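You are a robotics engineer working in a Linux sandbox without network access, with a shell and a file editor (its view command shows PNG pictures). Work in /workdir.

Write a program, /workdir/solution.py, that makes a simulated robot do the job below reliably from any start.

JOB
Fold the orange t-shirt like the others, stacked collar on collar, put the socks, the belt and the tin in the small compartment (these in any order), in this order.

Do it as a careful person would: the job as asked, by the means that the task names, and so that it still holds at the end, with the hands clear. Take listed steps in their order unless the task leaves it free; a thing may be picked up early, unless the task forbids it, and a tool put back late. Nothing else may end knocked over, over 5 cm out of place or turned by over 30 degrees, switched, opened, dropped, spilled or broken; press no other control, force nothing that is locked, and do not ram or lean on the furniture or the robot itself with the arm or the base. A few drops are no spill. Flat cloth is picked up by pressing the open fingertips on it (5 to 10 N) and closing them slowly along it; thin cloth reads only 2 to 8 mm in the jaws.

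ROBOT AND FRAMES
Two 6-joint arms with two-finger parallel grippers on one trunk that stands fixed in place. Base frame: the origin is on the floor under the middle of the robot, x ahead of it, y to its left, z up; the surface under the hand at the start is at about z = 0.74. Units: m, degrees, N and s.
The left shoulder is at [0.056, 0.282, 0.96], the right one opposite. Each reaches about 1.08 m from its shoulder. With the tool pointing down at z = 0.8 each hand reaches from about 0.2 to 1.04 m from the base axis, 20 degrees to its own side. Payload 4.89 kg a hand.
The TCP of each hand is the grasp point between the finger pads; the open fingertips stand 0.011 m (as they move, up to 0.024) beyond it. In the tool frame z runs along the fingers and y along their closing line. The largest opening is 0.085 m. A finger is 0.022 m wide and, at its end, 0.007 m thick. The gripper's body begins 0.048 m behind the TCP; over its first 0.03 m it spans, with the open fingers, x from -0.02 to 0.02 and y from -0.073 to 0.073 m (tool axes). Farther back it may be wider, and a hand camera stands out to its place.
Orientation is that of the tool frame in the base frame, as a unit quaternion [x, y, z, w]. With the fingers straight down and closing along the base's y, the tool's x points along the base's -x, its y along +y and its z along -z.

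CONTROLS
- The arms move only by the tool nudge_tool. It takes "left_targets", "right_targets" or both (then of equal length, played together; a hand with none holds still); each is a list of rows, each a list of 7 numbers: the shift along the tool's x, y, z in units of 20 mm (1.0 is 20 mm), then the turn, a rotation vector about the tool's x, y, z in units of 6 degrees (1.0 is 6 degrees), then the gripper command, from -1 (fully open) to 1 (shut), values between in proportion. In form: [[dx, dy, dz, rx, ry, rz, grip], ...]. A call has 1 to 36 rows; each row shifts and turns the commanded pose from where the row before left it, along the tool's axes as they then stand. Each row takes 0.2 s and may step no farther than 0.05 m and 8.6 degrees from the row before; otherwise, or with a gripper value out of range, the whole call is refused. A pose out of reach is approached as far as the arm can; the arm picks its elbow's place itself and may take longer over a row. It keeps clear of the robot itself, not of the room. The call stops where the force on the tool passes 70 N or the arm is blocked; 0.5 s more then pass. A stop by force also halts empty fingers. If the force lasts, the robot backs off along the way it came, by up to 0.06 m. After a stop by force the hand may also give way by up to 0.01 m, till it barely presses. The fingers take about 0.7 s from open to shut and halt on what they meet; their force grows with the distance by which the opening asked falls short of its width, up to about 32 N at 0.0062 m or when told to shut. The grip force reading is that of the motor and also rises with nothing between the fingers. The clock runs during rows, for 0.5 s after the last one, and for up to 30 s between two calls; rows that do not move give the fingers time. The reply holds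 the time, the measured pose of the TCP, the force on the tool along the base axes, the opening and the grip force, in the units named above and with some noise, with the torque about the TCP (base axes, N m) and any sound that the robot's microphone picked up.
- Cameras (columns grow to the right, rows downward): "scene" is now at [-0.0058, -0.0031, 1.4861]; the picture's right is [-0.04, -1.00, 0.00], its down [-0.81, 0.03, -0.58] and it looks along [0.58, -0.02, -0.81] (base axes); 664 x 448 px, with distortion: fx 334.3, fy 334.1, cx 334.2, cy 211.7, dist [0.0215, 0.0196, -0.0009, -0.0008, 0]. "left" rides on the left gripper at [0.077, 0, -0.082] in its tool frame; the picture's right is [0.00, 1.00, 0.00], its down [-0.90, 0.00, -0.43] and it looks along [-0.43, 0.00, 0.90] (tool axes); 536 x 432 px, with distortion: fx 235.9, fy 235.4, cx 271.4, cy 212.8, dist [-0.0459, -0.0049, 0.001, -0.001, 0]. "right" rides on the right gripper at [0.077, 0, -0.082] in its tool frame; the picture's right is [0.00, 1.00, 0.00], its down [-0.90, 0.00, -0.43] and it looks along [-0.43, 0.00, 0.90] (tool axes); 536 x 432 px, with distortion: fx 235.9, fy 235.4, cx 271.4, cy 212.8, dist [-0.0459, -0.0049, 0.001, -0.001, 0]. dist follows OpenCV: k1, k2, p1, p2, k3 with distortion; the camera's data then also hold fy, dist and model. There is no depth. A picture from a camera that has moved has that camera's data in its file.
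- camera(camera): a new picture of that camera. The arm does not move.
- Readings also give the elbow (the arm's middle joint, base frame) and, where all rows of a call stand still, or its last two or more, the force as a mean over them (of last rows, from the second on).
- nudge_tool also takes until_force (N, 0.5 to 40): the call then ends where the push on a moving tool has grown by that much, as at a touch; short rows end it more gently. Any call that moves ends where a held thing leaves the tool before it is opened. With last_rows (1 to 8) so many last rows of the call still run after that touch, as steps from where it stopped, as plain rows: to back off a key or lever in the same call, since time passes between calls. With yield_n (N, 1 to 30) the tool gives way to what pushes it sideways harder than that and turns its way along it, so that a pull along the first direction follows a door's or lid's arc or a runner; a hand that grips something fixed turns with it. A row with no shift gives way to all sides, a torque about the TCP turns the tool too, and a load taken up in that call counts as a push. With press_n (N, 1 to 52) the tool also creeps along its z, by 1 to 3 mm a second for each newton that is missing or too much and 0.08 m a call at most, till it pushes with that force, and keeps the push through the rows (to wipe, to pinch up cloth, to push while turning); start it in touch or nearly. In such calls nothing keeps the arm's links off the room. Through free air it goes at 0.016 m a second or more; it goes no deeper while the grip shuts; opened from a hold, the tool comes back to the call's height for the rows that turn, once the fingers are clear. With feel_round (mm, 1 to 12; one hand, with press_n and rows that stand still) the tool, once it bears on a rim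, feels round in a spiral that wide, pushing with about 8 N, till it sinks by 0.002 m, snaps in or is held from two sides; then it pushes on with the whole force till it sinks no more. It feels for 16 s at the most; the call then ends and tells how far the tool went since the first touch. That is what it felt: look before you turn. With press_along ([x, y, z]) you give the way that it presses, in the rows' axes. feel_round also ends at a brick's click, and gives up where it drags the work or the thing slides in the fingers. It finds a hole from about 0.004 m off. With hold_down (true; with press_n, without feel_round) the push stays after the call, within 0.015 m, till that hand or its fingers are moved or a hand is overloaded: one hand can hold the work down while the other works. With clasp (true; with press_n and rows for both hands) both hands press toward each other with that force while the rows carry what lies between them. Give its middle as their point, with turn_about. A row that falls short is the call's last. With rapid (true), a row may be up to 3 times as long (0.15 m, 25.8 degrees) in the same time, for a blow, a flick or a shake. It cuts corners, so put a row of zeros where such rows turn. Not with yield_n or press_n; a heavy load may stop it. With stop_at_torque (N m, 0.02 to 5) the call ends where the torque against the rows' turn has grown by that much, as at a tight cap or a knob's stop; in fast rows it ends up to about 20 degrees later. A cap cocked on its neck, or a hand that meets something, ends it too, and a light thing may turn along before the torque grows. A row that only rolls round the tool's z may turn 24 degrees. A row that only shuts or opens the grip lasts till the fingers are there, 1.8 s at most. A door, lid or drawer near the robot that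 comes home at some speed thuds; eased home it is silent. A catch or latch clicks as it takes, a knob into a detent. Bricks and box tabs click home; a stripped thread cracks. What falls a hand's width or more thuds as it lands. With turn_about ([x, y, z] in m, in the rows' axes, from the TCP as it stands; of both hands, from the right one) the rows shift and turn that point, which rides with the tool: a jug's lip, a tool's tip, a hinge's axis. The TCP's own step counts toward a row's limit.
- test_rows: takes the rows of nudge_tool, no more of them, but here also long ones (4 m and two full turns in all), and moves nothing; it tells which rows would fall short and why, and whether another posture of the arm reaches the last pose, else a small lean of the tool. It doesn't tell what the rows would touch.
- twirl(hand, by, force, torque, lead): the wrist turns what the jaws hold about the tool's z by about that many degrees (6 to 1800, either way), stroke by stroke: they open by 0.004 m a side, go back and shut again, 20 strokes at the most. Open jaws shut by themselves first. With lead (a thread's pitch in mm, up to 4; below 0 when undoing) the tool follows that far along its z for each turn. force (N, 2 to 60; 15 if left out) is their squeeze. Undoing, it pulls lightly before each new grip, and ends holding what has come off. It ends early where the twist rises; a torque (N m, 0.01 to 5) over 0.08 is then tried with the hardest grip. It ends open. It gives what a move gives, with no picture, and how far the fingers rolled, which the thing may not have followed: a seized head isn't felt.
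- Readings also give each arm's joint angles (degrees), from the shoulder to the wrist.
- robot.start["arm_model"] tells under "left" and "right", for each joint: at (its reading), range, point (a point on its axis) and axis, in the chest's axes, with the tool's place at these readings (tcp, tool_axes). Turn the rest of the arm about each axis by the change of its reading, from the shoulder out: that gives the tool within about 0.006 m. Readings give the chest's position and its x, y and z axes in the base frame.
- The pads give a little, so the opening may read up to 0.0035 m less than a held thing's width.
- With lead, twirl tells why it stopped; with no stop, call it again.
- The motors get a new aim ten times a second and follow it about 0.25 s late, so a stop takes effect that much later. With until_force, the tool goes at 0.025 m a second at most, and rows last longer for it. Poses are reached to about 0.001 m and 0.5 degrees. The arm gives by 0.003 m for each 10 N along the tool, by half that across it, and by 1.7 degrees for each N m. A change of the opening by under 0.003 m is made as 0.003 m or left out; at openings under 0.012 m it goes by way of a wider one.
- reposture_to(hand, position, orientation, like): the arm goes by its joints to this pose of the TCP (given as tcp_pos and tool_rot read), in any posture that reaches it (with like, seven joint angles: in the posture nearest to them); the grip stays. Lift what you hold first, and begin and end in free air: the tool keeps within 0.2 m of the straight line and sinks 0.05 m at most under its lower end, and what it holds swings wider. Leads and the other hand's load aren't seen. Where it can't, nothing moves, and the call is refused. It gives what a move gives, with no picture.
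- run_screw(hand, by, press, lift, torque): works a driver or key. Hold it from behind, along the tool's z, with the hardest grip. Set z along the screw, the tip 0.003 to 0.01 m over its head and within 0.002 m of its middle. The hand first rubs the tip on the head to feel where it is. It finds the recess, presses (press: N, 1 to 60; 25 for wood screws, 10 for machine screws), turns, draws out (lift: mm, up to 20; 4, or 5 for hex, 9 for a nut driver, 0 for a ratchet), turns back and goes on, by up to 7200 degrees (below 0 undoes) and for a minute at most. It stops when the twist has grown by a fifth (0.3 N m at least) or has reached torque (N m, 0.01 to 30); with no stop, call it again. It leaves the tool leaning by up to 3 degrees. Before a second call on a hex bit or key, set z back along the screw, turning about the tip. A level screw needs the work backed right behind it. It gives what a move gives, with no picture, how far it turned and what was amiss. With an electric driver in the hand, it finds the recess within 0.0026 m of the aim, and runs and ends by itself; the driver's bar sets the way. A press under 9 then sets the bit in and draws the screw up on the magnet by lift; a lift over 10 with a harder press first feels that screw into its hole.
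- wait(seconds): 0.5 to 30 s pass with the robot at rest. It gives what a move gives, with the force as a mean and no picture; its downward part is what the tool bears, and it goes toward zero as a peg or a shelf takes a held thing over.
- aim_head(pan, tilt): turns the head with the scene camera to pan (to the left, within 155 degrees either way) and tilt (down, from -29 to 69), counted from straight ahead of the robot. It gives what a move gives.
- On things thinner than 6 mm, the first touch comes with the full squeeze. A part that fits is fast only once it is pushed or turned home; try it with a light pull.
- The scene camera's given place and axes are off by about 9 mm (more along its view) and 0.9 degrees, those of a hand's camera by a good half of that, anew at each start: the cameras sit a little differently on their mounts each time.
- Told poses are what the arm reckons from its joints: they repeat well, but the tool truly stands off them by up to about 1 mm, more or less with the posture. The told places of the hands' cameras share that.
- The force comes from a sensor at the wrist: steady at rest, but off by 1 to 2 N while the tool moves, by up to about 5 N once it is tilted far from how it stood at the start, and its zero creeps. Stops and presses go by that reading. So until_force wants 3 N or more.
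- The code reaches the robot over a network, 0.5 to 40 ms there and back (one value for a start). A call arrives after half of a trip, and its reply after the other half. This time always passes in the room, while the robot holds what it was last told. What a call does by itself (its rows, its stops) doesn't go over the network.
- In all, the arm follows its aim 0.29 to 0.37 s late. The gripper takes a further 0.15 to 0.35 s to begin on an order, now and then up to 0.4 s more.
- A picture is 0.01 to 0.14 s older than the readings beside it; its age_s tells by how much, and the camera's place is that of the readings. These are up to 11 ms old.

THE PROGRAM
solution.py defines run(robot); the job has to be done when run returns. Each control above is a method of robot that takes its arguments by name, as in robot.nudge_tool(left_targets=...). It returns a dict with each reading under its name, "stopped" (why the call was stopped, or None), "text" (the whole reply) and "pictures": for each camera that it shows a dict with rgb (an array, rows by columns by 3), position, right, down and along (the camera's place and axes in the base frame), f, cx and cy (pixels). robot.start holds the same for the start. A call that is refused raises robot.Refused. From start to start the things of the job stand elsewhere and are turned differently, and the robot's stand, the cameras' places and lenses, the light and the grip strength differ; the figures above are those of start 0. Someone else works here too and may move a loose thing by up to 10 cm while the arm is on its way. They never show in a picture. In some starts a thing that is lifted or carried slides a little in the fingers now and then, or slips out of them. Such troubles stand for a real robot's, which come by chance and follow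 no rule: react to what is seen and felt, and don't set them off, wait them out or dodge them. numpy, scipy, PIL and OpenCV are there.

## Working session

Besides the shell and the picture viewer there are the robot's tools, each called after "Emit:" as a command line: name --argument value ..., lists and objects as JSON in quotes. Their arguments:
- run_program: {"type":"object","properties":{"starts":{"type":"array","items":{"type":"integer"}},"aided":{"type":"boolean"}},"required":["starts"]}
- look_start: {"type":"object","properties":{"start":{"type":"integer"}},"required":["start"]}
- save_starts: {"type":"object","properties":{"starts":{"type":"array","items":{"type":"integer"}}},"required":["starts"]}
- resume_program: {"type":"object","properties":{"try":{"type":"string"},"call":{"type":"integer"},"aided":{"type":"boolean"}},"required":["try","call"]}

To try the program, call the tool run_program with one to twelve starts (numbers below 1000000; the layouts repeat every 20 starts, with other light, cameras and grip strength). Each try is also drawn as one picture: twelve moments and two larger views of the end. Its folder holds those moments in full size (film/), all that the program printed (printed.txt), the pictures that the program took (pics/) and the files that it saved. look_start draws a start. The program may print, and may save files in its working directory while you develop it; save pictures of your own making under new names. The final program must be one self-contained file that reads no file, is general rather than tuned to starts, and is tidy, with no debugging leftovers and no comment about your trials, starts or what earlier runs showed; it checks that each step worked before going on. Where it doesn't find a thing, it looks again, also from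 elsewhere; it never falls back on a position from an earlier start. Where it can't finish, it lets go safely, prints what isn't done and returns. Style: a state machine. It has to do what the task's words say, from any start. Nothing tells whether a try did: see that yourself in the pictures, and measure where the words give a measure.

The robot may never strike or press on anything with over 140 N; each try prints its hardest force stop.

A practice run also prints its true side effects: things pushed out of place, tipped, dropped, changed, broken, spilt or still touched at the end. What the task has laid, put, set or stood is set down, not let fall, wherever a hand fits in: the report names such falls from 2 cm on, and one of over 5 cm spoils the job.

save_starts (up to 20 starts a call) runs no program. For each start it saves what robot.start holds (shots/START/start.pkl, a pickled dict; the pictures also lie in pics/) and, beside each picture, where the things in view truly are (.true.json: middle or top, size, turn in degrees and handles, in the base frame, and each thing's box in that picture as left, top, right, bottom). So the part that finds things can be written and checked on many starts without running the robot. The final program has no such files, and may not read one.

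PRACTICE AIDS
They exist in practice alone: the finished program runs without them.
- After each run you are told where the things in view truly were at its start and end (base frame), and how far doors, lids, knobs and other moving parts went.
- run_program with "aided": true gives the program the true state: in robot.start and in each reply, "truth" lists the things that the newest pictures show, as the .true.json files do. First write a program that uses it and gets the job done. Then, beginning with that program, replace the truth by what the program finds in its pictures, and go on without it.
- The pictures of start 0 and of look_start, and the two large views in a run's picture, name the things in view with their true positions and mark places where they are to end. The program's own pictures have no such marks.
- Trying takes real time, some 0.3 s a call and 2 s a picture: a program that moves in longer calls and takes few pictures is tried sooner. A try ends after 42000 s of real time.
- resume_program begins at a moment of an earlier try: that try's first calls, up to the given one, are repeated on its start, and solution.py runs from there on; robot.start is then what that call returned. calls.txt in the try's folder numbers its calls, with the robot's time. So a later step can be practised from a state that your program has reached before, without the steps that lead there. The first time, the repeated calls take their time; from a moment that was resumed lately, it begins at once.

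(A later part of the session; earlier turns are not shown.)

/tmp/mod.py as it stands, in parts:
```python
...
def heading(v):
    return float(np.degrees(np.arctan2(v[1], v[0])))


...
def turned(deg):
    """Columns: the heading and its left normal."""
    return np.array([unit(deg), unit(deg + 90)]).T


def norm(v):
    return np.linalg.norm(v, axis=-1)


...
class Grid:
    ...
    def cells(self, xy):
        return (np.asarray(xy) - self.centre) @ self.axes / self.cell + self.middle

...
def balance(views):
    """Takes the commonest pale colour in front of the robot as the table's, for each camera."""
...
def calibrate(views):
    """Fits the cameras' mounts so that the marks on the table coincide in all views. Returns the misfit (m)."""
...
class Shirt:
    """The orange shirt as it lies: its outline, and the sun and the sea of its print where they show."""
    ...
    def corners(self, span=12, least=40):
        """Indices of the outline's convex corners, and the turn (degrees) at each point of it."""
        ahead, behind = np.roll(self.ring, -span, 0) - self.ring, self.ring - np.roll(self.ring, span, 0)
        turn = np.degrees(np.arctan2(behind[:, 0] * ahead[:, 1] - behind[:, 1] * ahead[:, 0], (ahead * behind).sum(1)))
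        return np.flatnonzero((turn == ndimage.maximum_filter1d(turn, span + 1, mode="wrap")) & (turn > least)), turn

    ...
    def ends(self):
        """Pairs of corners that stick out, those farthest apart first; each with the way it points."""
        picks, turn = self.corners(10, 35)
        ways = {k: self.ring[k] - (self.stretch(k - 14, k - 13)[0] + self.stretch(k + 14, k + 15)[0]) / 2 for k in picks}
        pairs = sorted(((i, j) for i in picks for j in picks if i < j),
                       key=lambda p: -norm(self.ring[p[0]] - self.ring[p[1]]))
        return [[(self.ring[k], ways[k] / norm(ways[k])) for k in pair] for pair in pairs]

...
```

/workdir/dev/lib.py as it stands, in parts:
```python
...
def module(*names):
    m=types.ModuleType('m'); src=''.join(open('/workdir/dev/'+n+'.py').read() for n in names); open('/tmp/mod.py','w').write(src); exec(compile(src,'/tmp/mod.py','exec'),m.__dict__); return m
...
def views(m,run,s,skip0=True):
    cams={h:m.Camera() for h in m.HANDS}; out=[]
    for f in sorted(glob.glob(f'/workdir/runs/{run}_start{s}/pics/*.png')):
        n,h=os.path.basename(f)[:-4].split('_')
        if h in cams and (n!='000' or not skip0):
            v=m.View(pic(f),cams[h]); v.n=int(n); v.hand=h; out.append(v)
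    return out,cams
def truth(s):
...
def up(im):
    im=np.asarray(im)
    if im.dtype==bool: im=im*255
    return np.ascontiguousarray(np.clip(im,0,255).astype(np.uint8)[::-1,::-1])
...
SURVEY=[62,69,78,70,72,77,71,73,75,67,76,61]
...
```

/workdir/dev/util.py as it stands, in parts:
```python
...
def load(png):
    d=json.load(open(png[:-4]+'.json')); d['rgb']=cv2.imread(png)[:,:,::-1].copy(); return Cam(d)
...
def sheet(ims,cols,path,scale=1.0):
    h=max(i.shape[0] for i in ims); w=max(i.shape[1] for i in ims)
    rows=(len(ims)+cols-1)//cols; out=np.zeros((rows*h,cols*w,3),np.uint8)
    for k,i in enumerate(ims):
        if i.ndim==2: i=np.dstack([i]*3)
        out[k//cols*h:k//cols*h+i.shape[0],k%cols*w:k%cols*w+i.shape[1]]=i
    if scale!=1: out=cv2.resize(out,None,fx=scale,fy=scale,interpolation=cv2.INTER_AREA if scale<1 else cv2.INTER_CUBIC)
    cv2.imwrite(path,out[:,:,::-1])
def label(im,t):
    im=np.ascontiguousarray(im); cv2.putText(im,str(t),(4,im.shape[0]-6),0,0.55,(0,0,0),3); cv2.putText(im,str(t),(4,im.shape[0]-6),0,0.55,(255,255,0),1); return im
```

```bash
cd /workdir/dev
cat > t9.py <<'E'
from lib import *
m=module('arm','eye','things','cloth'); ims=[]
for s in SURVEY:
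    V,c=views(m,'009',s); T=truth(s); m.balance(V[:8]); m.calibrate(V[:9]); V=V[:8]
    t=T['orange t-shirt']
    sh=m.Shirt(V,t['centre'],lambda xy:np.ones(xy.shape[:-1],bool),reach=0.2)
    g=sh.grid; K=2
    im=cv2.resize(sh.image,None,fx=K,fy=K)
    for q in np.int32(g.cells(sh.ring)*K+1): im[q[0],q[1]]=(0,0,255)
    dot=lambda p,col:cv2.circle(im,tuple(np.int32(g.cells(p)*K+1)[::-1].tolist()),4,col,1)
    P=np.array(t['own_corners'])[:,:2]
    for p in P: dot(p,(0,255,0))
    E=sh.ends(); out=f"{s} area {sh.area:.3f} "
    for p,w in E[0]:
        dot(p,(255,0,0)); k=np.argmin(m.norm(P-p)); out+=f" {k} {np.round((P[k]-p)@m.turned(m.heading(w))*1000)} way {m.heading(w):.0f}"
    print(out,[round(m.norm(e[0][0]-e[1][0]),3) for e in E[:4]])
    ims.append(label(up(im)[50:-50,50:-50],s))
sheet(ims,4,'/tmp/a.png')
ims=[label(cv2.imread(f'/workdir/runs/007_start{s}/pics/006_scene.png')[:,:,::-1][100:448,130:560],s) for s in (8,28,48,5,25,11,0,3,14,34,19,17)]
sheet(ims,4,'/tmp/b.png',0.75)
E
python3 t9.py
```

```text
62 area 0.027  2 [-11.  -3.] way -93 3 [-23.  -1.] way 122 [np.float64(0.235), np.float64(0.232), np.float64(0.223), np.float64(0.217)]
69 area 0.027  3 [-26.  -1.] way -60 2 [-11.  -3.] way 88 [np.float64(0.238), np.float64(0.229), np.float64(0.222), np.float64(0.22)]
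78 area 0.027  2 [-9.  1.] way -98 3 [-26.  -0.] way 121 [np.float64(0.235), np.float64(0.229), np.float64(0.219), np.float64(0.215)]
70 area 0.027  2 [-13.  -2.] way -93 3 [-23.  -4.] way 124 [np.float64(0.237), np.float64(0.218), np.float64(0.205), np.float64(0.203)]
72 area 0.027  3 [-26.  -0.] way -59 2 [-12.  -3.] way 87 [np.float64(0.239), np.float64(0.23), np.float64(0.222), np.float64(0.22)]
77 area 0.027  3 [-24.  -2.] way -57 2 [-10.  -2.] way 86 [np.float64(0.236), np.float64(0.218), np.float64(0.205), np.float64(0.202)]
71 area 0.027  2 [-11.  -3.] way -93 3 [-25.  -1.] way 121 [np.float64(0.237), np.float64(0.232), np.float64(0.223), np.float64(0.22)]
73 area 0.026  3 [-23.  -3.] way -55 2 [-13.   3.] way 84 [np.float64(0.234), np.float64(0.228), np.float64(0.219), np.float64(0.215)]
75 area 0.027  3 [-26.   1.] way -55 2 [-11.  -4.] way 88 [np.float64(0.239), np.float64(0.231), np.float64(0.224), np.float64(0.221)]
67 area 0.027  3 [-25.  -3.] way -58 2 [-13.  -2.] way 92 [np.float64(0.239), np.float64(0.22), np.float64(0.205), np.float64(0.187)]
76 area 0.026  2 [-11.  -2.] way -96 3 [-23.   1.] way 124 [np.float64(0.235), np.float64(0.216), np.float64(0.204), np.float64(0.203)]
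61 area 0.026  3 [-25.  -2.] way -59 2 [-9. -2.] way 87 [np.float64(0.237), np.float64(0.229), np.float64(0.221), np.float64(0.219)]
```

View /tmp/a.png

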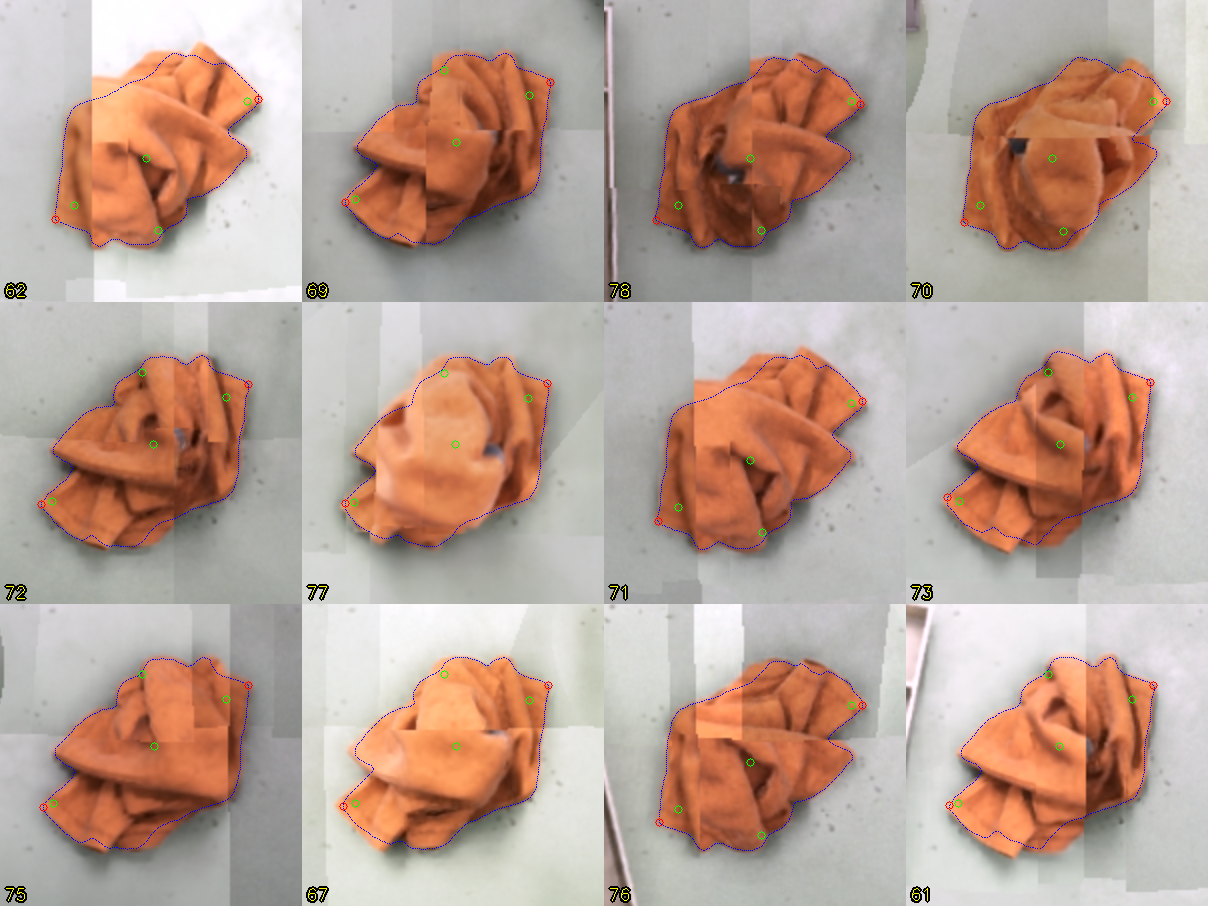

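View /tmp/b.png

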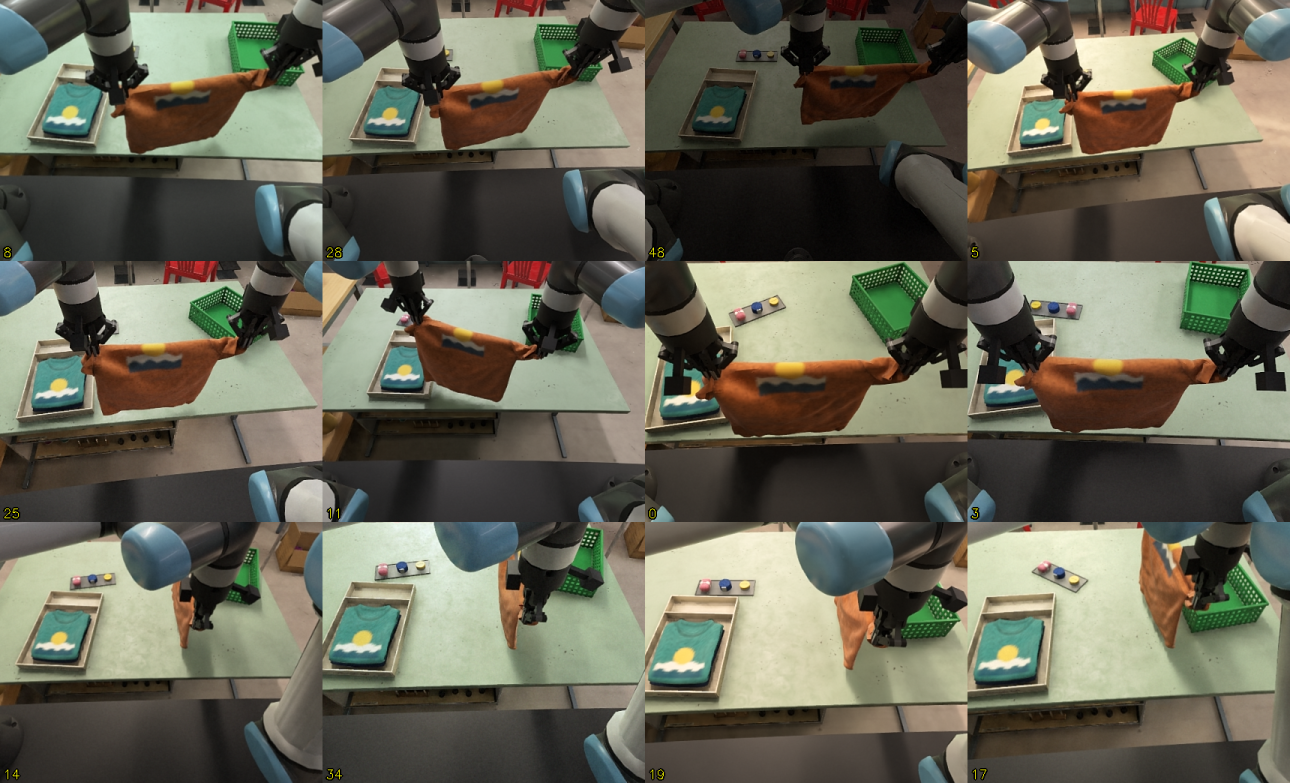

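```bash
cd /workdir/dev
cat > t9.py <<'E'
from lib import *
m=module('arm','eye','things','cloth'); ims=[]
for s in SURVEY[:6]:
    V,c=views(m,'009',s); T=truth(s); m.balance(V[:8]); m.calibrate(V[:9]); V=V[:8]
    t=T['orange t-shirt']
    sh=m.Shirt(V,t['centre'],lambda xy:np.ones(xy.shape[:-1],bool),reach=0.2)
    picks,turn=sh.corners(10,35)
    print(s,[(np.round((sh.ring[k]-t['centre'][:2])*1000).astype(int).tolist(),round(turn[k])) for k in picks])
E
python3 t9.py
python3 - <<'E'
import cv2,glob,numpy as np,json
r=[]
for f in glob.glob('/workdir/shots/*/pics/000_scene.png')+glob.glob('/workdir/runs/00[79]*/pics/000_scene.png'):
    im=cv2.imread(f); r.append((np.percentile(im[150:330,200:500,1],60),f))
r.sort(); print([(round(a),b.split('/')[3]) for a,b in r]); 
from util import *
sheet([cv2.imread(f)[:,:,::-1] for a,f in r[:2]+r[-4:]],3,'/tmp/a.png',0.65)
print(json.load(open('/workdir/runs/007_start25/pics/006_scene.json')))
E
cat ../runs/007_start25/calls.txt | head -8 | cut -c1-200
```

```text
62 [([-93, 2], 39), ([-68, -32], 43), ([-1, -96], 79), ([51, -108], 75), ([85, -79], 38), ([96, -19], 51), ([42, 78], 43), ([-68, 95], 68), ([-95, 52], 75)]
69 [([-91, 13], 37), ([-40, -80], 43), ([69, -98], 70), ([97, -54], 77), ([95, -2], 43), ([70, 32], 46), ([2, 96], 82), ([-52, 108], 72), ([-86, 71], 46)]
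78 [([-95, 0], 46), ([-70, -32], 44), ([-3, -96], 87), ([47, -106], 72), ([81, -74], 38), ([93, -16], 52), ([42, 80], 45), ([-69, 98], 75), ([-96, 55], 76)]
70 [([-98, -2], 45), ([-71, -36], 40), ([0, -99], 90), ([50, -110], 68), ([93, -19], 50), ([41, 75], 40), ([-72, 93], 72), ([-98, 50], 69)]
72 [([-93, 15], 47), ([-40, -80], 39), ([69, -98], 74), ([97, -52], 81), ([95, 0], 42), ([69, 34], 48), ([1, 98], 82), ([-51, 110], 77), ([-86, 73], 43)]
77 [([-94, 16], 41), ([-45, -76], 43), ([70, -95], 73), ([96, -53], 73), ([96, -2], 53), ([69, 34], 40), ([0, 98], 84), ([-51, 108], 65)]
[(66, '007_start48'), (66, '48'), (147, '009_start69'), (147, '12'), (150, '6'), (155, '009_start78'), (159, '26'), (162, '30'), (164, '36'), (168, '007_start28'), (169, '007_start0'), (169, '0'), (170, '009_start73'), (171, '007_start11'), (171, '11'), (171, '2'), (174, '29'), (174, '4'), (175, '009_start75'), (175, '7'), (177, '007_start14'), (177, '14'), (180, '007_start3'), (180, '3'), (181, '009_start72'), (182, '18'), (182, '53'), (184, '32'), (185, '31'), (186, '009_start71'), (186, '33'), (187, '10'), (188, '16'), (190, '007_start25'), (190, '20'), (192, '007_start8'), (192, '009_start77'), (192, '15'), (192, '27'), (192, '8'), (193, '007_start34'), (193, '21'), (194, '35'), (194, '38'), (194, '9'), (195, '24'), (196, '22'), (196, '39'), (199, '007_start17'), (199, '17'), (200, '007_start5'), (200, '009_start61'), (200, '009_start67'), (200, '5'), (203, '23'), (204, '50'), (207, '007_start19'), (207, '009_start76'), (207, '19'), (207, '37'), (208, '009_start62'), (211, '1'), (235, '009_start70'), (255, '13')]
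{'position': [0.0019, -0.0084, 1.4968], 'right': [-0.0955, -0.9954, 0.0], 'down': [-0.7281, 0.0699, -0.6819], 'along': [0.6787, -0.0651, -0.7315], 'f': 311.8, 'cx': 334.2, 'cy': 211.7, 'fy': 311.7, 'dist': [0.0215, 0.0196, -0.0009, -0.0008, 0], 'model': 'radial', 'age_s': 0.023}
1 2.1 s nudge_tool
2 3.4 s nudge_tool
3 5.5 s nudge_tool
4 8.9 s nudge_tool
5 8.9 s camera
6 11.6 s nudge_tool
7 13.8 s nudge_tool
8 15.5 s nudge_tool
```

View /tmp/a.png

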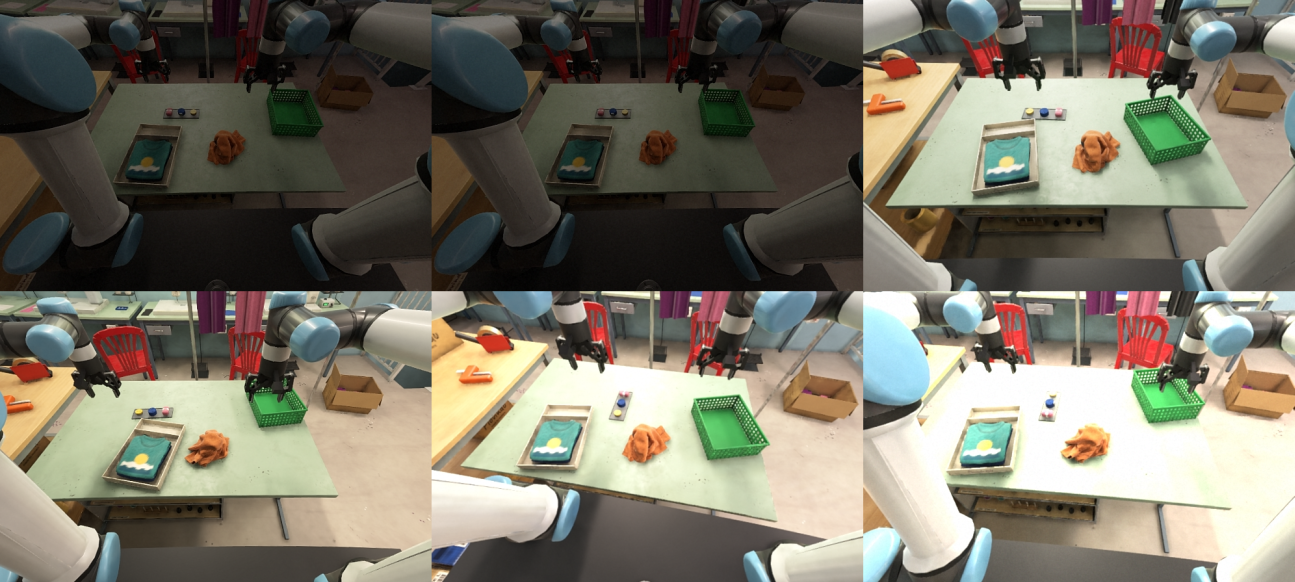

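```bash
cd /workdir/dev; python3 t8.py laid1; python3 t8.py laid2
```

```text
8 area 0.101 cut True sun 0.0024 sea None hem [-13.   7.] [-19. -11.] w 0.298
28 area 0.099 cut True sun 0.0021 sea None hem [-5. -2.] [-13. -15.] w 0.299
48 area 0.101 cut True sun 0.0024 sea 0.0011 hem [4. 1.] [ -3. -11.] w 0.302
5 area 0.098 cut True sun 0.0016 sea None hem [-10.   5.] [-20. -17.] w 0.311
25 area 0.100 cut True sun 0.0017 sea None hem [-5. -3.] [ -6. -15.] w 0.300
11 area 0.099 cut True sun 0.001 sea None hem [-2. -2.] [-14. -18.] w 0.315
0 area 0.099 cut True sun 0.0021 sea None hem [-3.  7.] [-9.  9.] w 0.303
3 area 0.100 cut True sun 0.002 sea None hem [-0. -0.] [ -9. -13.] w 0.300
14 area 0.087 cut True sun 0.0022 sea None hem [-2.  3.] [-0. -1.] w 0.316
34 area 0.089 cut True sun 0.0021 sea None hem [2. 4.] [ 4. -0.] w 0.316
19 area 0.091 cut True sun 0.0021 sea None hem [-1. -6.] [ -0. -12.] w 0.317
17 area 0.089 cut True sun 0.0019 sea None hem [-0.  5.] [4. 6.] w 0.312
8 area 0.141 cut True sun 0.0024 sea 0.0012 hem [-13.   8.] [-16. -15.] w 0.323 neck [-8.  5.] len 0.406 sun-neck [-0.125  0.007]
28 area 0.136 cut True sun 0.0025 sea 0.0009 hem [-12.  -5.] [-12. -21.] w 0.314 neck [-5. -3.] len 0.411 sun-neck [-0.126  0.01 ]
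48 area 0.130 cut True sun 0.0021 sea 0.0013 hem [3. 1.] [ -6. -10.] w 0.320 neck [11. 11.] len 0.395 sun-neck [-0.109  0.011]
5 area 0.132 cut True sun 0.0021 sea None hem [-12.  10.] [-18. -14.] w 0.329 neck [-6.  6.] len 0.401 sun-neck [-0.124  0.008]
25 area 0.137 cut True sun 0.0023 sea 0.0006 hem [-8. -1.] [-8. -7.] w 0.321 neck [ 8. -7.] len 0.399 sun-neck [-0.11   0.017]
11 area 0.136 cut True sun 0.0023 sea 0.0014 hem [-11.   5.] [ -8. -22.] w 0.330 neck [-2.  4.] len 0.400 sun-neck [-0.122  0.005]
0 area 0.146 cut True sun 0.0024 sea 0.0012 hem [-6.  9.] [-8.  0.] w 0.323 neck [-4.  6.] len 0.414 sun-neck [-0.126  0.011]
3 area 0.137 cut True sun 0.0024 sea 0.0012 hem [-2.  3.] [-11. -15.] w 0.326 neck [-0. -0.] len 0.407 sun-neck [-0.123  0.01 ]
14 area 0.129 cut True sun 0.0023 sea None hem [-16.   4.] [-4. -5.] w 0.297 neck [ 38. -12.] len 0.395 sun-neck [-0.088  0.005]
34 area 0.125 cut True sun 0.0022 sea None hem [-31.  12.] [-5. -2.] w 0.297 neck [28.  2.] len 0.397 sun-neck [-0.086  0.003]
19 area 0.140 cut True sun 0.0024 sea None hem [-0.  6.] [ 2. -7.] w 0.303 neck [25.  9.] len 0.406 sun-neck [-0.1    0.001]
```

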